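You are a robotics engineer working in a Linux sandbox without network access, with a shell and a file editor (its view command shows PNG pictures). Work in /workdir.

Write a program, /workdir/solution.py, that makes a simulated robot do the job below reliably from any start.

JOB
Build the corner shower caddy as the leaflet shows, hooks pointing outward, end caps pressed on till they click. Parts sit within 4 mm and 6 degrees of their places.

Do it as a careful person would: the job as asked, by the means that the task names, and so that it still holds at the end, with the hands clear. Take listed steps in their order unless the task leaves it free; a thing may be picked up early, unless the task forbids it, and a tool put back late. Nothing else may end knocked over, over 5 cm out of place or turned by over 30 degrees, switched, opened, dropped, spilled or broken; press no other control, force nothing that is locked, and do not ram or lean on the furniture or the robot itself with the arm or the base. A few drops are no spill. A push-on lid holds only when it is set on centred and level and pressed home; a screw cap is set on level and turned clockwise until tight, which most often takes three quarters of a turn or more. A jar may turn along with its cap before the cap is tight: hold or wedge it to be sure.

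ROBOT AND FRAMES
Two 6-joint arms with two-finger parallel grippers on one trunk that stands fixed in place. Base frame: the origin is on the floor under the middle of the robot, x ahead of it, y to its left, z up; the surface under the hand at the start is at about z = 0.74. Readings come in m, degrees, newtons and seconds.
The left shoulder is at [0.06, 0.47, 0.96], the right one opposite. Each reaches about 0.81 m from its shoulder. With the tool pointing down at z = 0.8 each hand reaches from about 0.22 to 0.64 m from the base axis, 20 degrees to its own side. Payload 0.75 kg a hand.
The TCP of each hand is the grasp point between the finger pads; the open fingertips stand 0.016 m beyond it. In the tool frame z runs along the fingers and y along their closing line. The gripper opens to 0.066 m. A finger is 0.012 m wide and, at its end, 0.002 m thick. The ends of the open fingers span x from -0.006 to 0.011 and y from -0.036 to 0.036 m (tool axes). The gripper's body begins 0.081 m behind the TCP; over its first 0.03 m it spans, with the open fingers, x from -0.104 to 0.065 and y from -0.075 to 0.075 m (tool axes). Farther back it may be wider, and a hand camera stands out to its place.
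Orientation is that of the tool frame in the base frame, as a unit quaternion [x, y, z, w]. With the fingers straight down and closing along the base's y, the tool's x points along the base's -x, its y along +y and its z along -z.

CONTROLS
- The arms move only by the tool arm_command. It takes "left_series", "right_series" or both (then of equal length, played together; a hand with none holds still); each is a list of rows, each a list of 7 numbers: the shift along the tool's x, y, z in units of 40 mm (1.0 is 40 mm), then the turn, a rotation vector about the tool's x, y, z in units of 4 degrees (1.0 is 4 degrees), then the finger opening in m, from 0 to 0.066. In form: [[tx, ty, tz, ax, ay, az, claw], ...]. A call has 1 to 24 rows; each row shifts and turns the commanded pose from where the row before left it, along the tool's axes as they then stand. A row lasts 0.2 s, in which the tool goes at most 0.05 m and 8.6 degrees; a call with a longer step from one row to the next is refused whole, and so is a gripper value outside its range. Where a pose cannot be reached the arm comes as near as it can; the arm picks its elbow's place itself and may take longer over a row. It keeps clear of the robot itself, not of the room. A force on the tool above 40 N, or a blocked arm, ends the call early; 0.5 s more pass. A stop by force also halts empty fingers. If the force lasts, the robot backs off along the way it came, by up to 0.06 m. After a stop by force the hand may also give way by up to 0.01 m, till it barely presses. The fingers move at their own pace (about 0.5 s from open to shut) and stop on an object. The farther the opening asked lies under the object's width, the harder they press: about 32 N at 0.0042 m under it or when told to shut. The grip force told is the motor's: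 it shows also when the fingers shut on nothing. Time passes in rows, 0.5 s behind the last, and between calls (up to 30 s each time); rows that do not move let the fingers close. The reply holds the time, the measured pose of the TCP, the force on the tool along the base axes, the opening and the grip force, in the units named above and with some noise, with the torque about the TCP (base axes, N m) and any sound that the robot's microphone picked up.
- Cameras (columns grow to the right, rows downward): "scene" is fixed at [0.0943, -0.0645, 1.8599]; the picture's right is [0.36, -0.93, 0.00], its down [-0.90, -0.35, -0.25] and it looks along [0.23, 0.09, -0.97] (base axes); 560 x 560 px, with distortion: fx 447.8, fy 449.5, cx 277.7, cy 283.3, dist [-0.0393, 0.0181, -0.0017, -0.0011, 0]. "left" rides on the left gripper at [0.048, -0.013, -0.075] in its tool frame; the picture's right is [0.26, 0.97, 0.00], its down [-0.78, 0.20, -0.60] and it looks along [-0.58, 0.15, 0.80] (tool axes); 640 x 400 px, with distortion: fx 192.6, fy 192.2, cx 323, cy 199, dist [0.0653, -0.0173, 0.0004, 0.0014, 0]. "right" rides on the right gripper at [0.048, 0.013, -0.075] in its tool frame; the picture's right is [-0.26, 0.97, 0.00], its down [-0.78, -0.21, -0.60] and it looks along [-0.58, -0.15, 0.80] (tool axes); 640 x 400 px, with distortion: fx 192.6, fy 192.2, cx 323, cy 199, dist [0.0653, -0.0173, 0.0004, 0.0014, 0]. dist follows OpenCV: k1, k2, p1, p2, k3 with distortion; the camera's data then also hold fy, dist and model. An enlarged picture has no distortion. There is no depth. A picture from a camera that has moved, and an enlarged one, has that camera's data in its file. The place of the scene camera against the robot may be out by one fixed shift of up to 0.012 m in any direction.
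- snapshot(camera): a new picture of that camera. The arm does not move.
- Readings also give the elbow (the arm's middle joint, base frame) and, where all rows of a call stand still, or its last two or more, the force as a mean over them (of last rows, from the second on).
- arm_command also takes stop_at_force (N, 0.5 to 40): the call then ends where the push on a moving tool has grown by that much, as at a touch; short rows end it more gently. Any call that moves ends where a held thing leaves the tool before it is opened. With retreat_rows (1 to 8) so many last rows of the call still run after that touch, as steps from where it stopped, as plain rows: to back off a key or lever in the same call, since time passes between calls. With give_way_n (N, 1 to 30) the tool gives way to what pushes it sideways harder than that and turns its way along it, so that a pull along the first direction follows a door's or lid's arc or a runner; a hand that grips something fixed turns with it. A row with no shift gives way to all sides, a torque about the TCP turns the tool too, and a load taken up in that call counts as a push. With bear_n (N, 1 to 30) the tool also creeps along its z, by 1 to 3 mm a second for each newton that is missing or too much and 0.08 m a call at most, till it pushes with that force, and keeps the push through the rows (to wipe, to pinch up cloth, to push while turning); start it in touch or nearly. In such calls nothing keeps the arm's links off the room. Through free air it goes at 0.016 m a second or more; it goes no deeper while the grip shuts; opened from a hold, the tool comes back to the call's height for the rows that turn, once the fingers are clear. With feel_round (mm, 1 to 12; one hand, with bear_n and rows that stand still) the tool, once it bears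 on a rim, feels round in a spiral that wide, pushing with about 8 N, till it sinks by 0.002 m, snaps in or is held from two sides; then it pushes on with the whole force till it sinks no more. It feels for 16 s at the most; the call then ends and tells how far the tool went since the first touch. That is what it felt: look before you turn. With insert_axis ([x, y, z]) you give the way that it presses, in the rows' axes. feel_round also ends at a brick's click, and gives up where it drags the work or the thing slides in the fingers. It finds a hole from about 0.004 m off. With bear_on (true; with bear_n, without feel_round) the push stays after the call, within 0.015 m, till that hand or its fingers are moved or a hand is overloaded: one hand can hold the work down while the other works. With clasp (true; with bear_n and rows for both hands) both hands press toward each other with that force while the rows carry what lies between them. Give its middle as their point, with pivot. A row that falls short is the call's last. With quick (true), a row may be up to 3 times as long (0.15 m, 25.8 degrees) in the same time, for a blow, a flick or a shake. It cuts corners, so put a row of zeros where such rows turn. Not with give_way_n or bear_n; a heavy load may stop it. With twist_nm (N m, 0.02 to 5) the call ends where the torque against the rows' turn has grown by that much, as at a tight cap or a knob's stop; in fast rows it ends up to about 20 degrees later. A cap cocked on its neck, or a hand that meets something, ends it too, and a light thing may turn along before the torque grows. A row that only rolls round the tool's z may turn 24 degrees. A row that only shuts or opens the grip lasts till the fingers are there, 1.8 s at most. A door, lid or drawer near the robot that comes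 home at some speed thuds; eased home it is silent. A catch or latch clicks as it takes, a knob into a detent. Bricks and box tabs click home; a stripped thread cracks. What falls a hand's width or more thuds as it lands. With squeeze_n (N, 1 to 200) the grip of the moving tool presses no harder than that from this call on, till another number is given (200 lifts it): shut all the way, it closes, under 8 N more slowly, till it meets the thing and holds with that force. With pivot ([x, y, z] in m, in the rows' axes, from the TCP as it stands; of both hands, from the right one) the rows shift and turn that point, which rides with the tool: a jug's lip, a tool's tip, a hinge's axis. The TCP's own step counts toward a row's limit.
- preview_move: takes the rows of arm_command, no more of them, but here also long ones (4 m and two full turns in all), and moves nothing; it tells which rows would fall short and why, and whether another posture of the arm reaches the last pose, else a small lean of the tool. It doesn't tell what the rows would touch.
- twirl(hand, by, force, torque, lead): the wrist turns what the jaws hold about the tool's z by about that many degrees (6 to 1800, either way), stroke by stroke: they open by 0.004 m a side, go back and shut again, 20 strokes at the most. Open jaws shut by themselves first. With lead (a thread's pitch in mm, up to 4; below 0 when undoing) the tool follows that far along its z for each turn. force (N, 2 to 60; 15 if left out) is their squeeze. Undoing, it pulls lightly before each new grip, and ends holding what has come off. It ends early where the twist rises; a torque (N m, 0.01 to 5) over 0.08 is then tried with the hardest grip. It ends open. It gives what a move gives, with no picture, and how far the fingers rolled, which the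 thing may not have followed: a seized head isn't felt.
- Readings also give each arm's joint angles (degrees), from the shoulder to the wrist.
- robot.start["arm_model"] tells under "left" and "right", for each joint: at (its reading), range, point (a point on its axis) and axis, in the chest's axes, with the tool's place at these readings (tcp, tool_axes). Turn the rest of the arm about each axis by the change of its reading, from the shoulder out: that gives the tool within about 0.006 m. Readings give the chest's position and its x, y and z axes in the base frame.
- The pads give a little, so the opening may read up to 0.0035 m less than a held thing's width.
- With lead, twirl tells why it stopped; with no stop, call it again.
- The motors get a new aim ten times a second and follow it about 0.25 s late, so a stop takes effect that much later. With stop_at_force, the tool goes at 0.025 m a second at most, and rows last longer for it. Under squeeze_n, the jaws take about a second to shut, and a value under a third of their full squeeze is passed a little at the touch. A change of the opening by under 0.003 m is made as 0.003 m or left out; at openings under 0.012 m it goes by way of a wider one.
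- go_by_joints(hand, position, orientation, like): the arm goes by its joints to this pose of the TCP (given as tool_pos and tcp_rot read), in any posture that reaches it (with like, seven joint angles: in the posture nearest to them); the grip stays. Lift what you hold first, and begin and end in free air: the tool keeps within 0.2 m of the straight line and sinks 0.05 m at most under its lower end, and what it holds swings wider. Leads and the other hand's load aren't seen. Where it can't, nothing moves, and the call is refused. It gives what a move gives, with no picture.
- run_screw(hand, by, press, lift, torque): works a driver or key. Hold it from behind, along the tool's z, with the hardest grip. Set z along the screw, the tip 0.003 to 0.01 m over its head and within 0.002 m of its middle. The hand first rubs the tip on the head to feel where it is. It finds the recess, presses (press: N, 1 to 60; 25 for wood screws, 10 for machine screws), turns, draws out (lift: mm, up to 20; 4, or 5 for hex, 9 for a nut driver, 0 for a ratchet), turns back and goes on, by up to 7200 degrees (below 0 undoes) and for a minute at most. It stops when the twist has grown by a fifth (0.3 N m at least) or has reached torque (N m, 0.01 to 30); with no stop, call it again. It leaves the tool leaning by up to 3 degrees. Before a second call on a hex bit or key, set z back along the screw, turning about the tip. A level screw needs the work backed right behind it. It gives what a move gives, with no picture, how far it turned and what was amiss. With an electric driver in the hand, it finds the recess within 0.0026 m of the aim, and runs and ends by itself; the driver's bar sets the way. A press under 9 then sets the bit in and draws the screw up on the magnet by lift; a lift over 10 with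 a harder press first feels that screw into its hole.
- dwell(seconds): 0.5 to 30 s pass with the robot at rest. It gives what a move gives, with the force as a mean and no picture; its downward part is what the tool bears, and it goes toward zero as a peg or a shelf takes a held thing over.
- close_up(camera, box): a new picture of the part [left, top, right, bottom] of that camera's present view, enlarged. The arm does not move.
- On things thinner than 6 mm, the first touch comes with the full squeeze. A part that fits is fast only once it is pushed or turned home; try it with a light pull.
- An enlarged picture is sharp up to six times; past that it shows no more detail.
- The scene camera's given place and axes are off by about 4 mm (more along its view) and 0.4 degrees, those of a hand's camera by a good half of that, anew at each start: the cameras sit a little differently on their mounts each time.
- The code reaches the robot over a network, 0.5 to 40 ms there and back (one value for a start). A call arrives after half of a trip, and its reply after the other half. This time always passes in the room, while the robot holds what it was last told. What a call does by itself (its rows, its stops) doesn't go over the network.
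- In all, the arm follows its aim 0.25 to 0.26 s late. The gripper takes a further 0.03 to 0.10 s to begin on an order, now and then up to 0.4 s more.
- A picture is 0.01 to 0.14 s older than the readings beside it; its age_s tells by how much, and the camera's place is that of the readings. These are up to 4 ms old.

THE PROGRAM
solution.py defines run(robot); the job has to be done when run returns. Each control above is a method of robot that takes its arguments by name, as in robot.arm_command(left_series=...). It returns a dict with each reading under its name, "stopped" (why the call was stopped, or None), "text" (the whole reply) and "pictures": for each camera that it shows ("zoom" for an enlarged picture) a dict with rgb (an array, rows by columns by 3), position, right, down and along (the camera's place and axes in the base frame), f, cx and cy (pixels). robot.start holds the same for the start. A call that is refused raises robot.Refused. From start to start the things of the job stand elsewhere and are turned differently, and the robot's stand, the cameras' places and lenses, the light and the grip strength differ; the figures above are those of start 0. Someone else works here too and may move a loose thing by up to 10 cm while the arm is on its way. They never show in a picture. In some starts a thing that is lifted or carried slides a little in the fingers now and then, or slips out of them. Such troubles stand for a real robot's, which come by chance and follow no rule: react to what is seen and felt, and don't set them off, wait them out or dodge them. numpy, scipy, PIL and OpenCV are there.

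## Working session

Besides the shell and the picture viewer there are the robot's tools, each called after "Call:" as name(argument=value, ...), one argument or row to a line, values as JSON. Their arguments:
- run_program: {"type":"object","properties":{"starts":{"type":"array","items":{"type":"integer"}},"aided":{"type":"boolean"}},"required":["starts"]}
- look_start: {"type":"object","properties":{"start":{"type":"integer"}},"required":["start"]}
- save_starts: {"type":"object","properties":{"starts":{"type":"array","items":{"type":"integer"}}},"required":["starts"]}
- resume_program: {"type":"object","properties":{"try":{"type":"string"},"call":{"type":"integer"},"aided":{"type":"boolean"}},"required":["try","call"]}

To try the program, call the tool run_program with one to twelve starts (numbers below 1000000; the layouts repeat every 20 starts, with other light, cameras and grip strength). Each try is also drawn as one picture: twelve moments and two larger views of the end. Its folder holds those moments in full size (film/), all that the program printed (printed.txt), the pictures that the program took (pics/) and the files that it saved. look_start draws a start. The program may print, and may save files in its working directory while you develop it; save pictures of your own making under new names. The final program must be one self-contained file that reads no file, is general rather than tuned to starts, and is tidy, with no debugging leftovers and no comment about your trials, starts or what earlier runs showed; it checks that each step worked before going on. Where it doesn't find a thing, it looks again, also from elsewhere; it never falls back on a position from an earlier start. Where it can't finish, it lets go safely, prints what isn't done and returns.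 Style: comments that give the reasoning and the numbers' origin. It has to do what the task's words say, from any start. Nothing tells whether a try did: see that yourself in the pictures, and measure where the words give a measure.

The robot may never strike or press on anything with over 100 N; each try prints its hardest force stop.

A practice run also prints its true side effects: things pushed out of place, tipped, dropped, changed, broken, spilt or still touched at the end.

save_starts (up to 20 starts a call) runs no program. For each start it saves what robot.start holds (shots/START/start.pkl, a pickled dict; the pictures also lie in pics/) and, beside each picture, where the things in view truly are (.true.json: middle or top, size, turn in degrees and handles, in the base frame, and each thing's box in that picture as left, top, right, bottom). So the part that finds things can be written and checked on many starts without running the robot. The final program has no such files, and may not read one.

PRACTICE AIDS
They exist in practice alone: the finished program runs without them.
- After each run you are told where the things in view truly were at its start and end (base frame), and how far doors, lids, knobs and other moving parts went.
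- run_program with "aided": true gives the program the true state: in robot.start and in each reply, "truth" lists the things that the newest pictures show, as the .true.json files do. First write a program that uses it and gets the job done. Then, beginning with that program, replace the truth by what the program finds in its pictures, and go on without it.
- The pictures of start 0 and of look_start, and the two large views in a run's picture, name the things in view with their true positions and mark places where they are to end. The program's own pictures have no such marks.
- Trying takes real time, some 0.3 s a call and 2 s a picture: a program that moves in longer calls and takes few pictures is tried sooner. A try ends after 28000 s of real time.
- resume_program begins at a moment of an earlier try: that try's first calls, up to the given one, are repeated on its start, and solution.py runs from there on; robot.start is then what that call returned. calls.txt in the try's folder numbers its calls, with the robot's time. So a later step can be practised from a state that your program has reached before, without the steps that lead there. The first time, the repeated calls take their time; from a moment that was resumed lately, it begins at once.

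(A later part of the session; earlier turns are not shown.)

```bash
cd /workdir && cat dev/s4_arm.py && sed -n 1,330p dev/s5_world.py
```

```text
# ---------------------------------------------------------------------------
# The arms. Joints, in degrees: waist, shoulder, elbow, forearm roll, wrist, tool roll
# ---------------------------------------------------------------------------

# Link lengths from robot.start["arm_model"]. The elbow sits a little ahead of the upper arm.
LINKS = [np.eye(4), np.eye(4), shift(59.55, 0, 300), shift(z=300), np.eye(4), shift(z=199.7)]
AXES = "zyyzyz"
UPPER_ARM, FOREARM, HAND_LENGTH, CRANK = 0.30585, 0.3, 0.1997, 11.227
# Inside the joints' ranges, and off the straight elbow and the straight wrist.
LOWEST, HIGHEST = np.array([-120, -60, 30, -150, 18, -160]), np.array([120, 66, 165, 150, 118, 160])
# Friction leaves each joint this far short of its aim, and it gives like a spring (N m / rad).
# Both come from the readings while a joint is swept to and fro, or pressed against the table.
LAG = np.array([0.2, 0.85, 0.22, 0.22, 0.2, 0.3])
STIFFNESS = np.array([50.0, 250.0, 340.0, 12.0, 110.0, 6.0])
# How far the true hand may be from the read one, as pictures from many postures show. Lasting:
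# each joint's zero, the shoulder's place and the tool's seat. Passing: what changes with posture.
LASTING = np.r_[np.array([0.7, 0.2, 0.2, 2, 1.5, 2.5]) * DEG, np.array([4.5, 2.5, 1]) * MM, spread(0.5, 0.5, 0.4, 0.2)]
PASSING = spread(1, 1, 0.2, 0.2)
WIDE_OPEN, EMPTY = 66.0, 0.8  # mm; a tray's wall, the thinnest thing held, reads about 2


class Mishap(Exception):
    """A step went wrong in a way that another go may mend."""


class Arm:
    def __init__(self, robot, side, estimate):
        self.robot, self.side = robot, side
        self.shoulder = np.array([0.06, 0.47 if side == "left" else -0.47, 0.96])
        self.hand = Body(estimate, HAND, unknowns=len(LASTING) + len(PASSING))
        self.hand.loosen(np.r_[LASTING, PASSING])
        self.fingers = Body(estimate, parent=self.hand, unknowns=0)
        self.camera, self.grip = Body(estimate), Body(estimate)
        self.q, self.width, self.held, self.snaps = np.zeros(6), None, None, 0
        self.read(robot.start)
        picture = robot.start["pictures"][side]
        axes = Rotation.from_matrix(np.transpose([picture[axis] for axis in ("right", "down", "along")]))
        self.camera.put(self.hand, pose(picture["position"], axes.as_matrix()), np.zeros(6))
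        self.grip.put(self.hand, self.hand.T @ PINCH, np.zeros(6))
        # The robot is sent aim = wish + trim + lag, the lag on the side to which each joint last went.
        self.sent, self.wish, self.trim, self.heading = self.hand.anchor, self.q, np.zeros(6), np.zeros(6)
        self.opening = WIDE_OPEN

    def halted(self, why):
        """After a stop, or a row that fell short, the robot aims at where it has got to."""
        self.sent, self.wish, self.trim, self.heading = self.hand.anchor, self.q, np.zeros(6), np.zeros(6)
        return Mishap(f"the {self.side} arm {why}")

    def frames(self, q):
        frames = [pose(self.shoulder)]
        for link, axis, angle in zip(LINKS, AXES, q):
            frames.append(frames[-1] @ link @ turn(axis, angle))
        return frames[1:]

    def jacobian(self, q):
        """Shift and turn of the tool, in its own axes, for a radian of each joint."""
        frames = self.frames(q)
        joints = [inv(frames[-1]) @ frame for frame in frames]
        axes = np.array([joint[:3, "xyz".index(axis)] for joint, axis in zip(joints, AXES)])
        return np.c_[np.cross([joint[:3, 3] for joint in joints], axes), axes].T

    def solve(self, T):
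        """Joint angles, elbow up, at which the tool reads T. Out of reach the elbow comes out straight."""
        wrist = T[:3, 3] - HAND_LENGTH * T[:3, 2] - self.shoulder
        span = np.clip(length(wrist), 0.02, UPPER_ARM + FOREARM - 1e-6)
        waist = np.arctan2(wrist[1], wrist[0]) / DEG
        lean = (np.arctan2(length(wrist[:2]), wrist[2])
                - np.arccos((UPPER_ARM ** 2 + span ** 2 - FOREARM ** 2) / (2 * UPPER_ARM * span))) / DEG
        bend = np.arccos((span ** 2 - UPPER_ARM ** 2 - FOREARM ** 2) / (2 * UPPER_ARM * FOREARM)) / DEG
        R = turn("y", -lean - bend) @ turn("z", -waist) @ T
        hand = np.arctan2([R[1, 2], length(R[:2, 2]), R[2, 1]], [R[0, 2], R[2, 2], -R[2, 0]]) / DEG
        return np.r_[waist, lean - CRANK, bend + CRANK, hand]

    def error_basis(self, q):
        shoulder = np.r_[self.frames(q)[-1][:3, :3].T, np.zeros((3, 3))]
        return np.c_[self.jacobian(q), shoulder, np.eye(6), np.eye(6)]

    def joints_for(self, T):
        """Joint angles at which the tool truly is at T."""
        q = self.solve(T @ inv(self.hand.offset))
        for _ in range(2):
            q = self.solve(T @ inv(from_vector(self.error_basis(q) @ self.hand.estimate.state[self.hand.slot])))
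        return q

    def ease(self, T):
        """Degrees left to the nearest joint limit at T; below zero it cannot be taken."""
        q = self.joints_for(T)
        return min((q - LOWEST).min(), (HIGHEST - q).min())

    def bearing(self, point):
        """The direction from the shoulder to a point, in degrees."""
        return np.arctan2(point[1] - self.shoulder[1], point[0] - self.shoulder[0]) / DEG

    def tool_for(self, T):
        """Where the tool has to be for what it holds to be at T."""
        return T @ inv(self.held.T) @ self.hand.T

    @property
    def load_point(self):
        """The origin of what is held, in the tool's axes."""
        return (inv(self.hand.T) @ self.held.T)[:3, 3]

    def read(self, reply):
        self.hand.anchor = pose(reply[self.side + "_tool_pos"],
                                Rotation.from_quat(reply[self.side + "_tcp_rot"]).as_matrix())
        q = self.solve(self.hand.anchor)
        # What was learnt about the passing errors wears off as the joints travel.
        keep = np.exp(-0.02 - length(q - self.q) / 60)
        self.hand.fade(np.r_[np.ones(len(LASTING)), np.full(len(PASSING), keep)], np.r_[LASTING, PASSING])
        self.q, self.hand.basis = q, self.error_basis(q)
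        width = reply[self.side + "_grip_width"] / MM
        if width != self.width:
            self.width, self.fingers.solids = width, finger_solids(width)
        self.snaps += "snap" in reply["text"]
        self.reply = reply

    def follow(self, path, opening=None):
        """Go through these joint angles, one row for each."""
        self.opening = self.opening if opening is None else float(np.clip(opening, 0, WIDE_OPEN))
        rows = []
        for q in path:
            self.heading = np.clip(self.heading + (q - self.wish) / 0.1, -1, 1)
            self.wish = q
            aim = q + self.trim + LAG * self.heading
            aim[2] = max(aim[2], CRANK + 8)  # an aim out of reach would be dropped without notice
            aim = self.frames(aim)[-1]
            step = to_vector(inv(self.sent) @ aim)
            pieces = 1 + int(max(length(step[:3]) / 0.048, length(step[3:]) / (8.3 * DEG)))
            for left in range(pieces, 0, -1):
                step = to_vector(inv(self.sent) @ aim) / left
                self.sent = self.sent @ from_vector(step)
                rows.append([*(step[:3] / 0.04).tolist(), *(step[3:] / (4 * DEG)).tolist(), self.opening * MM])
        for first in range(0, len(rows), 24):
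            self.read(self.robot.arm_command(**{self.side + "_series": rows[first:first + 24]}))
            if self.reply["stopped"]:
                raise self.halted(self.reply["stopped"])
            if self.held and self.width < EMPTY:
                raise Mishap(f"the {self.held.name} has left the fingers")

    def set_fingers(self, opening):
        self.follow([self.wish] * 2, opening)

    def go(self, poses, pace=30.0, opening=None):
        """Move by the joints through true poses of the tool, pace (mm) in a row, and ease off at both ends."""
        stops = np.array([self.wish, *map(self.joints_for, poses)])
        tools = [self.frames(q)[-1] for q in stops]
        legs = [max(length(a[:3, 3] - b[:3, 3]) / MM, 5 * np.abs(p - q).max(), 1e-3)
                for a, b, p, q in zip(tools, tools[1:], stops, stops[1:])]
        marks = np.r_[0, np.cumsum(legs)]
        rows = int(np.ceil(marks[-1] / pace + min(1.5, marks[-1] / pace / 2)))
        speed = np.minimum(np.minimum(np.arange(1, rows + 1), np.arange(rows, 0, -1)), 2.5)
        along = np.cumsum(speed) / speed.sum() * marks[-1]
        self.follow(np.transpose([np.interp(along, marks, angles) for angles in stops.T]), opening)

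    def miss(self, T, point):
        """How far (mm) a point given in the tool's axes is from where the tool at T would have it."""
        return (apply(self.hand.T, point) - apply(T, point)) / MM

    def settle(self, T, point, within=0.8, fresh=True):
        """Bring a point of the tool to its place. Friction stops the joints at much the same spot
        each time they come the same way, so come down a few times and trim the aim by the mean miss."""
        q, inward = self.joints_for(T), -np.sign(self.shoulder[1])
        rise = self.joints_for(lifted(T, 14)) - q
        back = np.where(np.abs(rise) > 0.7, rise, 0.7 * np.array([inward, -1, -1, inward, 1, inward]))
        for gain in (1.0 if fresh else 0.4, 0.6, 0.4, 0.3, 0.3, 0.3):
            self.follow([q + share * back for share in (0.5, 1, 0.6, 0.3, 0.1, 0)])
            self.trim += gain * np.clip(q - self.q, -3, 3)
            miss = self.miss(T, point)
            if gain < 1 and length(miss[:2]) < within and abs(miss[2]) < 1.5:
                break
        # Joints that need not move for the way down rest best in the middle of their friction.
        self.heading[[0, 3, 5]] *= np.abs(rise[[0, 3, 5]]) > 0.3

    def slide(self, T, pace=8.0):
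        """Move straight to T."""
        start = self.frames(self.wish)[-1] @ self.hand.offset
        pieces = 1 + int(length(T[:3, 3] - start[:3, 3]) / 0.015)
        self.go([between(start, T, (k + 1) / pieces) for k in range(pieces)], pace)

    def relax(self):
        """Stop pushing: wish for the place where the arm is."""
        self.follow([(self.wish + self.q) / 2, self.q])


# ---------------------------------------------------------------------------
# The table top: what lies where, as the cameras on the hands tell it
# ---------------------------------------------------------------------------

class Thing(Body):
    """A part of the kit or a holder. It looks the same after a turn by its period (0: any turn)."""

    def __init__(self, estimate, name, solids, period=360):
        super().__init__(estimate, solids)
        self.name, self.period = name, period
        self.cloud = surface(solids, 4)
        # What catches the eye: the whole thing, but of a steel leg only its dark spigot.
        self.colour = next(solid.colour for solid in solids if solid.colour is not STEEL)
        self.mark = surface([solid for solid in solids if solid.colour is self.colour], 4)
        self.height = max(solid.vertices[:, 2].max() for solid in solids) / MM
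        self.likenesses = [turn("z", angle) for angle in range(0, 360, period or 15)]
        self.known = self.fallen = False
        self.loosen(np.zeros(6))

    def loosen(self, sigma):
        """A thing's doubt is given along the room's axes, however it lies."""
        R = np.kron(np.eye(2), self.T[:3, :3])
        self.estimate.cov[self.slot, self.slot] += R.T @ np.diag(sigma ** 2 + 1e-12) @ R

    def rests(self):
        """The ways it can stand or lie, upright first: on a face of its hull that its middle is over."""
        planes = ConvexHull(np.concatenate([solid.vertices for solid in self.solids])).equations
        middle, found = self.cloud.mean(0), []
        heights = -planes @ np.r_[middle, 1]
        for height, down in sorted(zip(heights, planes[:, :3]), key=lambda face: (face[1][2] > -0.999, face[0])):
            new = all(apply(turned, down) @ rest[2, :3] > -0.8 for rest in found for turned in self.likenesses)
            new &= self.name != "soap" or down[2] < 0.5  # it is the same both ways up
            if new and (height < 0.04 or not found) and np.all(planes @ np.r_[middle + height * down, 1] < 1e-5):
                R = Rotation.align_vectors([-UP], [down])[0].as_matrix()
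                found.append(pose(height * UP - R @ middle, R))
        return found


def deviation(thing, T, goal):
    """How far a thing at T is from a goal: sideways and up or down in mm, and its lean and turn in degrees."""
    error = inv(goal) @ T
    return np.abs([length(error[:2, 3]) / MM, error[2, 3] / MM, tilt_of(error),
                   wrap(yaw_of(error), thing.period) if thing.period else 0.0])


def aimed(point, heading, tilt):
    """The tool at a point, its fingers leaning from straight down towards the heading by the tilt.
    The camera is then behind and under the fingers."""
    return pose(point) @ turn("z", heading) @ turn("y", 180 - tilt)


HAND_CLOUD = surface(HAND, 12)
FINGER_CLOUD = surface(finger_solids(0)[:1], 4)


def finger_cloud(opening):
    one = FINGER_CLOUD + [0, opening * MM / 2, 0]
    return np.r_[one, one * [1, -1, 1]]


def room(obstacles, points, most=25.0):
    """The gap (mm) between these points and the obstacles or the table."""
    gap = obstacles.query(points, distance_upper_bound=most * MM)[0].min()
    return min(gap / MM, (points[:, 2].min() - TABLE_Z) / MM, most)


def outline(view, bodies, colour=None):
    """A mask of the pixels that the bodies cover, or only their parts that have about the given colour."""
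    mask = np.zeros(view.valid.shape, np.uint8)
    for body in bodies:
        T = inv(view.T) @ body.T
        for solid in body.solids:
            corners = apply(T, solid.vertices)
            corners = view.pixels(corners[corners[:, 2] > 2 * MM])
            if len(corners) > 2 and (colour is None or length(tone(solid.colour) - tone(colour)) < 0.55):
                cv2.fillConvexPoly(mask, cv2.convexHull(np.round(corners).astype(np.int32)), 1)
    return mask > 0


def resemblance(contrast, colour):
    """0 to 1: how well tones, taken against that of the table, suit a colour."""
    weight = np.array([0.5, 1, 1])  # brightness changes with the light, hue much less
    wanted = (tone(0.9 * np.array(colour)) - tone(TABLE_COLOUR)) * weight
    return np.clip(1.2 - length(contrast * weight - wanted) ** 2 / (0.7 * wanted @ wanted), 0, 1)


CELL = 0.004
PLAN = np.stack(np.meshgrid(np.arange(0.15, 0.8, CELL), np.arange(-0.68, 0.68, CELL), [TABLE_Z],
                            indexing="ij"), -1)[:, :, 0]


def stencil(points):
    """The cells inside the outline round these points, in a patch that has the origin in its middle."""
    cells = np.round(points[:, 1::-1] / CELL).astype(np.int32)
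    reach = np.abs(cells).max() + 4
    return cv2.fillConvexPoly(np.zeros((2 * reach + 1,) * 2, np.uint8), cv2.convexHull(cells + reach), 1)


def footprint(points, margin):
    """The cells of the table's plan within a margin (mm) of the outline round these points."""
    outside = np.ones(PLAN.shape[:2], np.uint8)
    cells = np.round((points - PLAN[0, 0])[:, 1::-1] / CELL).astype(np.int32)
    cv2.fillConvexPoly(outside, cv2.convexHull(cells), 0)
    return cv2.distanceTransform(outside, cv2.DIST_L2, 5) * CELL <= margin * MM


class Bench:
    def __init__(self, robot):
        self.robot, self.estimate, self.things = robot, Estimate(), []
        self.left, self.right = self.arms = [Arm(robot, side, self.estimate) for side in ("left", "right")]
        self.hook_shelf = self.add("hook shelf", hook_shelf_solids())
        self.soap_shelf = self.add("soap shelf", soap_shelf_solids())
        self.base = self.add("base", base_solids())
        self.soap_pan = self.add("soap pan", pan_solids(85, 20, BLUE), 180)
        self.drip_pan = self.add("drip pan", pan_solids(110, 22, BLACK), 180)
        self.pot = self.add("brush pot", pot_solids(), 0)
        self.soap = self.add("soap", soap_solids(), 180)
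        self.grid = self.add("drain grid", grid_solids(), 180)
        self.board = self.add("board", board_solids())
        self.rack = self.add("rack", rack_solids(), 180)
        self.hooks = [self.add("hook", hook_solids()) for _ in range(2)]
        self.caps = [self.add("end cap", cap_solids(), 0) for _ in range(3)]
        self.long_legs = [self.add("long leg", leg_solids(LONG_LEG), 0) for _ in range(3)]
        self.short_legs = [self.add("short leg", leg_solids(SHORT_LEG), 0) for _ in range(3)]
        self.legs, self.holders = self.long_legs + self.short_legs, [self.board, self.rack]
        self.trays = [self.base, self.hook_shelf, self.soap_shelf]
        for thing, place in zip(self.hooks + self.caps, BOARD_HOOKS + BOARD_CAPS):
            thing.put(self.board, place, spread(1, 0.3, 0.5, 2))
        self.table, self.leads, self.tripod = np.zeros(PLAN.shape[:2], bool), [], Body(self.estimate)

    def add(self, *description):
        self.things.append(Thing(self.estimate, *description))
        return self.things[-1]

    def known(self):
        return [thing for thing in self.things if thing.known]

    def standing(self):
        return [thing for thing in self.known() if not any(thing.rides_on(arm.hand) for arm in self.arms)]

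    def other(self, arm):
        return self.left if arm is self.right else self.right

    def photo(self, arm):
        return View(self.robot.snapshot(camera=arm.side)["pictures"][arm.side], arm.camera)

    def close_up(self, arm, points, margin=12.0):
        """An enlarged picture that takes in these points and a margin (mm) round them."""
        lens = self.robot.start["pictures"][arm.side]
        size = np.array(lens["rgb"].shape[1::-1])
        points = apply(inv(arm.camera.T), points)
        depth = np.maximum(points[:, 2:], 0.03)
        pixels = np.clip(points[:, :2] / depth * lens["f"] + [lens["cx"], lens["cy"]], 0, size)
        rim = margin * MM * lens["f"] / np.median(depth)
        # Pictures are sharp up to six times.
        box = size * np.clip(np.max((np.ptp(pixels, 0) + 2 * rim) / size), 1 / 5, 0.8)
        corner = np.clip((pixels.min(0) + pixels.max(0) - box) / 2, 0, size - box)
        reply = self.robot.close_up(camera=arm.side, box=np.round(np.r_[corner, corner + box]).astype(int).tolist())
        return View(reply["pictures"]["zoom"], arm.camera)

    def sights(self, views, wanted):
        return [(view, list(wanted), self.known() + [arm.fingers for arm in self.arms]
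                 + [arm.hand for arm in self.arms if arm.camera is not view.camera]) for view in views]

    def support(self, views, things):
        """For each thing: the share of its expected edges that the views bear out, and their number."""
        found, count = sum(Lines(*sight, spacing=4.0).support() for sight in self.sights(views, things))
        return found / np.maximum(count, 1), count

    def agreement(self, views, *groups):
        """The share of a group's edges that is borne out; for several groups, the mean over those in view."""
        found, count = np.transpose([(share @ count, count.sum())
                                     for share, count in (self.support(views, group) for group in groups if group)])
        return np.average(found / (count + 4), weights=np.clip(count / 60, 0.01, 1))

    def match(self, views, wanted, *judged, reaches=(5, 2.5, 1.2), enough=0.78):
        """Fit the wanted things. While the judged ones agree badly, search for a better fit,
        by turns far and wide and close round the best so far."""
        sights, start = self.sights(views, wanted), self.estimate.save()
        self.estimate.fit(sights, reaches)
        most, best = self.agreement(views, *judged), self.estimate.save()
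        history = [most]  #D
        for boldness, farthest in ((1.2, np.inf), (2, 3), (2.2, np.inf), (2, 5), (2, 2)):
            if most > enough or (most < 0.3 and farthest < np.inf):
                continue
            self.estimate.restore(start)
            self.estimate.state = (start if farthest == np.inf else best)[0].copy()
            guess = self.estimate.search(sights, boldness, farthest)
            self.estimate.restore(start)
            self.estimate.fit(sights, reaches, guess)
            agreement = self.agreement(views, *judged)
            history.append(agreement)  #D
            if agreement > most:
                most, best = agreement, self.estimate.save()
        self.estimate.restore(best)
        # A poor fit may be a false one, so it leaves much of the doubt.
        self.estimate.cov += np.clip((0.85 - most) / 0.4, 0, 1) ** 2 * (start[1] - best[1])
        dev.note('   match', [getattr(t, 'name', 0) for t in judged[0]][:2], np.array(history))  #D
        return most

    def plan_view(self, view, image, height):
        """An image redrawn as seen from above, true to scale at a height over the table."""
        points = apply(inv(view.T), PLAN + height * UP)
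        pixels = np.where(points[..., 2:] > 0.05, np.clip(view.pixels(points), -9, 9999), -9)
        return cv2.remap(image.astype(np.float32), pixels.astype(np.float32), None, cv2.INTER_LINEAR)

    @staticmethod
    def well_seen(view, points):
        """Near enough, and seen steeply enough, to tell the small parts apart."""
        rays = view.T[:3, 3] - points
        return (length(rays) < 0.52) & (unit(rays)[..., 2] > 0.6)

    def contrast(self, view):
        """Each pixel's tone against that of the bare table, and which pixels nothing known covers."""
        free = view.valid & ~outline(view, self.sights([view], [])[0][2])
        tones = tone(view.slopes(0.8)[0])
        middle = (np.abs(PLAN[..., 0] - 0.48) < 0.16) & (np.abs(PLAN[..., 1]) < 0.55)
        middle &= self.plan_view(view, free, 0) > 0.99
        table = np.median(self.plan_view(view, tones, 0)[middle] if middle.any() else tones[free], 0)
        return tones - table, free

    def guesses(self, thing, view):
        """Patches on the table with the thing's colour and outline, and for each the poses that would suit it."""
        contrast, free = self.contrast(view)
        plan = self.plan_view(view, resemblance(contrast, thing.colour) * free, np.median(thing.cloud[:, 2]))
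        near, found = self.well_seen(view, PLAN), []
        for T in (turn("z", yaw) for yaw in range(0, thing.period or 1, 12)):
            shape = stencil(apply(T, thing.cloud)).astype(np.float32)
            border = cv2.dilate(shape, np.ones((7, 7))) - shape
            response = cv2.filter2D(plan, -1, shape / shape.sum() - 0.7 * border / border.sum(),
                                    borderType=cv2.BORDER_CONSTANT)
            peaks = near & (response > 0.25) & (response == cv2.dilate(response, np.ones((15, 15))))
            found += [(value, pose(point) @ T) for value, point in zip(response[peaks], PLAN[peaks])]
        found.sort(key=lambda guess: -guess[0])
        patches = []
        for T in (T for value, T in found if value > 0.5 * found[0][0]):
            patch = next((patch for patch in patches if length(T[:3, 3] - patch[0][:3, 3]) < 0.05), None)
            if patch is None:
                patches.append([T])
            elif len(patch) < 5 and all(deviation(thing, T, other)[2:].max() > 35 for other in patch):
                patch.append(T)
        dev.note('  guesses', thing.name, found and found[0][0], [(p[0][:2, 3], [round(yaw_of(T)) for T in p]) for p in patches[:3]])  #D
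        return patches[:3]

    def group(self, thing):
        """A thing and all that stands on it."""
        return [other for other in self.things if other.rides_on(thing)]

    def lose(self, thing):
        """A thing is not where it should be. That is still the first place to look for it."""
        thing.put(None, thing.T, np.zeros(6))
        thing.fallen = thing not in (*self.holders, self.base)
        self.leads.append((thing, np.r_[thing.T[:2, 3], max(TABLE_Z, thing.T[2, 3] - 0.04)]))
        for member in self.group(thing):
            member.known = False

    def find(self, thing, arm, view):
        """Look for a thing anywhere in this wide view, and make sure of it in a close-up.
        What looks right but is partly hidden is noted as a lead for a later look."""
        start, group = self.estimate.save(), self.group(thing)
        for patch in self.guesses(thing, view):
            fits = []
            for T in patch:
                thing.put(None, T, spread(80, 0.2, 0.1, 8))
                self.estimate.pin((view, group), 7)
                fits.append((self.match([view], group, group, reaches=(7, 4), enough=0.6), self.estimate.save()))
                self.estimate.restore(start)
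            fits = [state for agreement, state in sorted(fits, key=lambda fit: -fit[0]) if agreement > 0.45]
            if fits and self.confirm(thing, arm, view, fits):
                for member in group:
                    member.known = True
                return
            self.estimate.restore(start)

    def confirm(self, thing, arm, view, fits):
        self.estimate.restore(fits[0])
        group = self.group(thing)
        cloud = np.concatenate([apply(member.T, member.cloud[::3]) for member in group])
        pixels = view.pixels(apply(inv(view.T), cloud))
        columns, rows = pixels[view.inside(pixels)].astype(int).T
        if np.sum(~outline(view, [arm.fingers])[rows, columns]) < 0.95 * len(cloud):
            dev.note('   try lead', thing.name, thing.T[:2, 3])  #D
            self.leads.append((thing, thing.T[:3, 3]))
            return False
        near, results = self.close_up(arm, cloud, 16), []
        for state in fits:
            self.estimate.restore(state)
            thing.loosen(spread(4, 0, 0, 3))
            results.append((self.match([near], self.known() + group, group), self.estimate.save()))
            if results[-1][0] > 0.75:
                break
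        agreement, state = max(results, key=lambda result: result[0])
        self.estimate.restore(state)
        dev.note('   CONFIRM', thing.name, agreement, thing.T[:3, 3], round(tilt_of(thing.T)))  #D
        dev.show([near], self.known() + group, self, 'find')  #D
        # Look-alikes reach 0.58. The legs, which are sorted out later, hide a third of their rack.
        return agreement > (0.55 if thing is self.rack else 0.66)

    def stray_patches(self, thing, view):
        """Points behind the patches of a thing's colour and size that nothing known accounts for."""
        everything = self.sights([view], [])[0][2]
        accounted = cv2.dilate(outline(view, everything, thing.colour).astype(np.uint8), np.ones((5, 5)))
        mask = resemblance(self.contrast(view)[0], thing.colour) > 0.9
        mask &= view.valid & (accounted == 0) & ~outline(view, [arm.fingers for arm in self.arms])
        mask = cv2.morphologyEx(mask.astype(np.uint8), cv2.MORPH_CLOSE, np.ones((5, 5)))
        _, _, stats, pixels = cv2.connectedComponentsWithStats(mask)
        rays = np.c_[(pixels - view.centre) / view.f, np.ones(len(pixels))] @ view.T[:3, :3].T
        depth = np.minimum(cast(view, everything, pixels)[0], (view.T[2, 3] - TABLE_Z) / np.maximum(-rays[:, 2], 0.1))
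        points = view.T[:3, 3] + depth[:, None] * rays
        size = np.sqrt(stats[:, cv2.CC_STAT_AREA]) * depth / view.f / np.ptp(thing.mark, 0).mean()
        points = points[(size > 0.35) & (size < 2.2) & self.well_seen(view, points)]
        away = length((points - thing.T[:3, 3])[:, :2])
        return points[np.argsort(away)][np.sort(away) < 0.4]

    def tumbles(self, thing, views, point):
        """Of many ways in which a thing might lie or lean with its mark at a point, the few that suit the views best."""
        random, rests, mark = self.estimate.random, [np.eye(4), *thing.rests()], thing.mark.mean(0)
        shifts = random.normal(0, 1.5 * MM + np.ptp(thing.mark, 0).mean() / 10, (200, 3))

        def leant(T, degrees):
            middle = pose(apply(T, mark))
            return middle @ from_vector(np.r_[0, 0, 0, random.normal(0, degrees * DEG, 3)]) @ inv(middle) @ T

        def thrown(rest):
            T = leant(turn("z", random.uniform(0, 360)) @ rest, random.choice([2, 18]))
            return pose(point - apply(T, mark)) @ T

        def rated(T):
```

```bash
cd /workdir && sed -n 330,570p dev/s5_world.py
```

```text
        def rated(T):
            thing.put(None, T, np.zeros(6))
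            scores = np.zeros(len(shifts))
            for lines in (Lines(view, [thing], spacing=8.0, probe=2.5) for view in views):
                if len(lines.points):
                    pixels = lines.pixels[:, None] + shifts @ lines.view.T[:3, :2] * lines.scale / MM
                    scores += lines.score(pixels, 4.5) / np.sqrt(len(pixels))
            # Where the pictures leave it open, a thing more likely rests than leans.
            steady = max(rest[2, :3] @ T[2, :3] for rest in rests)
            return scores.max() * (1 + 0.1 * steady ** 60), pose(shifts[scores.argmax()]) @ T

        found, best = [rated(thrown(rests[trial % len(rests)])) for trial in range(1000)], []
        for degrees in (0, 8, 4):
            found += [rated(leant(T, degrees)) for T in best for _ in range(15)]
            best = []
            for _, T in sorted(found, key=lambda guess: -guess[0]):
                if len(best) < 12 and all(deviation(thing, T, other)[2:].max() > 15 for other in best):
                    best.append(T)
        return best[:6]

    def find_fallen(self, thing, arm, view):
        """A thing that has fallen may lie anyhow, and on anything. It takes two views to tell where and how."""
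        size, camera = 1.3 * length(thing.cloud - thing.mark.mean(0)).max() / MM, view.T
        points = self.stray_patches(thing, view)[:2]
        for point, first in [(point, self.close_up(arm, point[None], size)) for point in points]:
            # The first view is tied to the nearest landmark, and so stays good while the hand moves on.
            landmark = min(self.standing(), key=lambda other: length(other.T[:3, 3] - point))
            self.tripod.put(landmark, camera, spread(1, 1, 0.1, 0.1))
            first.camera = self.tripod
            arm, view = self.glance(point + 0.02 * UP, *self.other_angle(arm, point, unit(point - camera[:3, 3])))
            crossings = [crossing(camera[:3, 3], point, view.T[:3, 3], other) for other in self.stray_patches(thing, view)]
            gap, middle = min(((gap, middle) for gap, middle in crossings if TABLE_Z - 0.01 < middle[2] < TABLE_Z + 0.28),
                              key=lambda option: option[0], default=(np.inf, None))
            dev.note('   crossing', point, gap, middle)  #D
            if gap < 0.015 and self.make_out(thing, [first, self.close_up(arm, middle[None], size)], middle):
                for member in self.group(thing):
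                    member.known = True
                return

    def make_out(self, thing, views, point):
        start, fits = self.estimate.save(), []
        for T in self.tumbles(thing, views, point):
            self.estimate.restore(start)
            thing.put(None, T, spread(10, 10, 10, 10))
            self.estimate.fit(self.sights(views, [thing]), (5, 4, 2.5, 1.2))
            (share,), (count,) = self.support(views, [thing])
            fits.append(((share - 0.5) * np.sqrt(count), self.estimate.save()))
        self.estimate.restore(max(fits, key=lambda fit: fit[0])[1])
        thing.loosen(spread(2, 2, 4, 4))
        agreement = self.match(views, self.known() + [thing], [thing])
        dev.note('   FALLEN', thing.name, agreement, thing.T[:3, 3], round(tilt_of(thing.T)), np.array([f[0] for f in fits]))  #D
        dev.show(views, [thing], self, 'fallen')  #D
        dev.compare(self, [thing])  #D
        if agreement < 0.68:
            self.estimate.restore(start)
        return agreement >= 0.68

    def locate(self, arm):
        """Take a wide picture and work out from the known things where the hand truly is."""
        view, landmarks = self.photo(arm), self.standing()
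        self.age()
        start = self.estimate.save()
        if landmarks and self.match([view], landmarks, landmarks, reaches=(7, 4, 2), enough=0.7) < 0.45:
            self.estimate.restore(start)
        return view

    def inspect(self, thing, arms, more=np.zeros((0, 3)), others=()):
        """Take close looks at a thing, and at some more points, from these hands, and fit all that
        shows. The thing counts as much as all the given others. Returns the views."""
        views = [self.close_up(arm, np.r_[apply(thing.T, thing.cloud[::5]), more]) for arm in arms]
        self.age()
        dev.snap(self, 'look', (views, thing))  #D
        self.match(views, self.known(), [thing], [other for other in others if other is not thing], enough=0.72)
        return views

    def age(self):
        """Nothing is taken to stand quite still between two looks."""
        for thing in self.standing():
            thing.loosen(spread(0.1, 0.05, 0.05, 0.1) if thing.parent else spread(0.4, 0, 0, 0.2))

    def retire(self, arm):
        """Draw the hand back to its own side, high over the table."""
        side = np.sign(arm.shoulder[1])
        T = aimed((0.34, side * 0.33, 1.03), -side * 27, 15)
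        if length(T[:3, 3] - arm.hand.T[:3, 3]) > 0.04:
            self.travel(arm, T)

    def glance(self, point, tilt=None, heading=None):
        """Look at a point from a third of a metre with the nearer hand, the more slantwise the farther
        off it is. Shut fingers leave the most of the picture free. Returns the arm and its view."""
        arm = min(self.arms, key=lambda arm: (arm.held is not None, length(point - arm.shoulder)))
        tilt = tilt or np.clip(75 * (length((point - arm.shoulder)[:2]) - 0.2), 0, 45)
        T = aimed(point, arm.bearing(point) if heading is None else heading, tilt) @ shift(-20, 0, -300)
        obstacles = self.obstacles()
        while room(obstacles, apply(T, np.r_[HAND_CLOUD, finger_cloud(0)])) < 20:
            T = lifted(T, 20)
        if length(self.other(arm).hand.T[:2, 3] - T[:2, 3]) < 0.35:
            self.retire(self.other(arm))
        self.travel(arm, T, opening=0)
        return arm, self.locate(arm)

    def other_angle(self, arm, point, sight):
        """A tilt and a heading within reach from which to see a point across an earlier line of sight."""
        def merit(angles):
            T = aimed(point, angles[1], angles[0]) @ shift(-20, 0, -300)
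            return min(arm.ease(T), 0) - max(T[:3, 2] @ sight, 0.7) + self.estimate.random.uniform(0, 0.1)

        return max(((tilt, arm.bearing(point) + swing) for tilt in (10, 30, 45, 55) for swing in range(-75, 76, 25)),
                   key=merit)

    def scan(self, point):
        """Look round a point for whatever is missing, and note where the table shows."""
        arm, view = self.glance(np.array(point))
        for thing in self.missing():
            # The seat in the base could be taken for the drip pan itself.
            if self.base.known or thing is not self.drip_pan:
                self.find(thing, arm, view)
        contrast, free = self.contrast(view)
        plain = free & (np.abs(contrast[..., 0]) < 0.3) & (length(contrast[..., 1:]) < 0.06)
        self.table |= (self.plan_view(view, plain, 0) > 0.7) & self.well_seen(view, PLAN)
        dev.show([view], self.known(), self, 'survey')  #D
        fallen = [thing for thing in self.missing() if thing.fallen]
        if fallen:
            self.find_fallen(min(fallen, key=lambda thing: length(thing.T[:3, 3] - point)), arm, view)

    def missing(self):
        return [thing for thing in self.things if not thing.known and not thing.parent
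                and (thing.fallen or thing not in self.legs)]

    def seek(self):
        """Follow the leads, then go over the whole table from there outwards, till nothing is missing."""
        stops = [np.array([x, y, TABLE_Z]) for x in (0.3, 0.42, 0.55) for y in (0.48, 0.27, 0.06, -0.06, -0.27, -0.48)]
        first, followed = self.leads[0][1] if self.leads else stops[0], []
        while self.missing():
            leads = [point for thing, point in self.leads
                     if not thing.known and all(length(point - done) > 0.03 for done in followed)]
            if not leads and not stops:
                raise Mishap("cannot find the " + ", ".join(thing.name for thing in self.missing()))
            stops.sort(key=lambda stop: length(stop - first))
            followed.append(leads[0] if leads else stops.pop(0))
            # A little chance keeps a second search from taking the same pictures as the first.
            self.scan(followed[-1] + self.estimate.random.uniform(-0.015, 0.015, 3))
        self.leads.clear()

    def calibrate(self, arm):
        """The fingers are always in the same place, and so tell how the camera sits on its mount."""
        wide = View(self.robot.start["pictures"][arm.side], arm.camera)
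        cloud = finger_cloud(arm.width)
        ends = self.close_up(arm, apply(arm.hand.T, cloud[cloud[:, 2] > -0.02]), 4)
        for view, doubt in ((wide, 3), (wide, 3), (ends, 1.5)):
            arm.camera.loosen(spread(doubt, doubt, 0, 0))
            self.match([view], [arm.fingers], [arm.fingers], reaches=(5, 3, 1.5), enough=0.95)
            dev.note('  CAL', arm.side, self.agreement([view], [arm.fingers]), self.estimate.state[arm.camera.slot][:3] / MM)  #D
        arm.camera.loosen(spread(0.3, 0.3, 0.2, 0.2))

    def survey(self):
        for arm in self.arms:
            self.calibrate(arm)
        for x, y in ((0.5, 0.31), (0.52, 0.02), (0.35, 0.15), (0.35, 0.45)):
            self.scan((x, y, TABLE_Z))
            self.scan((x, -y, TABLE_Z))
        self.seek()
        self.sort_legs()
        for thing in self.things:
            self.table |= footprint(apply(thing.T, thing.cloud), 8)

    def sort_legs(self):
        """Tell the long legs from the short ones by trying both shapes on each peg of the rack."""
        arm, _ = self.glance(self.rack.T[:3, 3] + 0.05 * UP, 30, 0)
        view = self.close_up(arm, apply(self.rack.T, [(x, 0, z) for x in (-0.135, 0.135) for z in (0, 0.134)]))
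        self.match([view], self.known(), self.known())
        doubt, start, lead = spread(1.5, 0.3, 0.5, 0), self.estimate.save(), []
        for place in RACK_PLACES:
            scores = []
            for leg in (self.long_legs[0], self.short_legs[0]):
                leg.put(self.rack, self.rack.T @ place, doubt)
                scores.append(self.match([view], [leg], [leg], reaches=(4, 2), enough=0.0))
                self.estimate.restore(start)
            lead.append(scores[1] - scores[0])
        dev.note('legs', np.array(lead))  #D
        for leg, number in zip(self.legs, np.argsort(lead)):
            leg.put(self.rack, self.rack.T @ RACK_PLACES[number], doubt)
            leg.known = True
        self.match([view], self.known(), self.legs, enough=0.0)
        dev.show([view], self.known(), self, 'legs')  #D
        dev.compare(self)  #D

    def forearm(self, arm, q):
        """Points along the axis of the forearm, which is 60 mm thick."""
        frames = arm.frames(q)
        return np.linspace(frames[2][:3, 3], frames[3][:3, 3], 16)

    def obstacles(self, without=None, other=None):
        """A search tree over all that stands on the table, and over the other arm if that is given."""
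        clouds = [apply(thing.T, thing.cloud) for thing in self.standing() if thing is not without]
        if other:
            clouds += [apply(other.hand.T, np.r_[HAND_CLOUD, finger_cloud(other.width)])]
            clouds += [self.forearm(other, other.q) + step for step in 0.03 * np.r_[np.eye(3), -np.eye(3)]]
        return cKDTree(np.concatenate(clouds))

    def travel(self, arm, T, opening=None):
        """Rise, swing over at the least height that clears everything, and come down to T."""
        obstacles, best = self.obstacles(other=self.other(arm)), (-np.inf, None)
        cloud = np.r_[HAND_CLOUD, finger_cloud(arm.width)[::3], finger_cloud(opening or arm.width)[::3]]
        if arm.held:
            cloud = np.r_[cloud, apply(inv(arm.hand.T) @ arm.held.T, arm.held.cloud[::4])]

        def raised(start, height):
            start = pose(max(0.02, height - start[2, 3]) * UP) @ start
            inward = pose(0.01 * unit((arm.shoulder - start[:3, 3]) * [1, 1, 0]))
            for _ in range(15):
                if arm.joints_for(start)[2] < LOWEST[2]:
                    start = inward @ start
            return start

        lowest = min(arm.hand.T[2, 3], T[2, 3])
        for height in np.arange(lowest, max(lowest + 0.01, 1.17), 0.025):
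            over = raised(arm.hand.T, height), raised(T, height)
            ends = [arm.joints_for(end) for end in over]
            least = np.inf
            for q in np.linspace(*ends, 2 + int(np.abs(ends[1] - ends[0]).max() / 2.5)):
                least = min(least, room(obstacles, apply(arm.frames(q)[-1] @ arm.hand.offset, cloud)),
                            room(obstacles, self.forearm(arm, q), 60) - 30)
                if least <= best[0]:
                    break
            if least > best[0]:
                best = least, over
            if least > 22:
                break
        dev.note('  travel', arm.side, T[:3, 3], 'room', best[0], 'via', best[1][0][2, 3], best[1][1][2, 3], arm.joints_for(T).round())  #D
        if best[0] < 6:
            raise Mishap(f"no free way for the {arm.side} arm")
        first, last = best[1]
        arm.go([*(between(arm.hand.T, first, k / 4) for k in range(1, 5)),
                *(between(last, T, k / 4) for k in range(5))], 24 if arm.held else 36, opening)
        # Sag and friction leave the hand up to 15 mm off.
        if length(arm.miss(T, PINCH[:3, 3])) > 30:
            raise arm.halted("did not get there")
```

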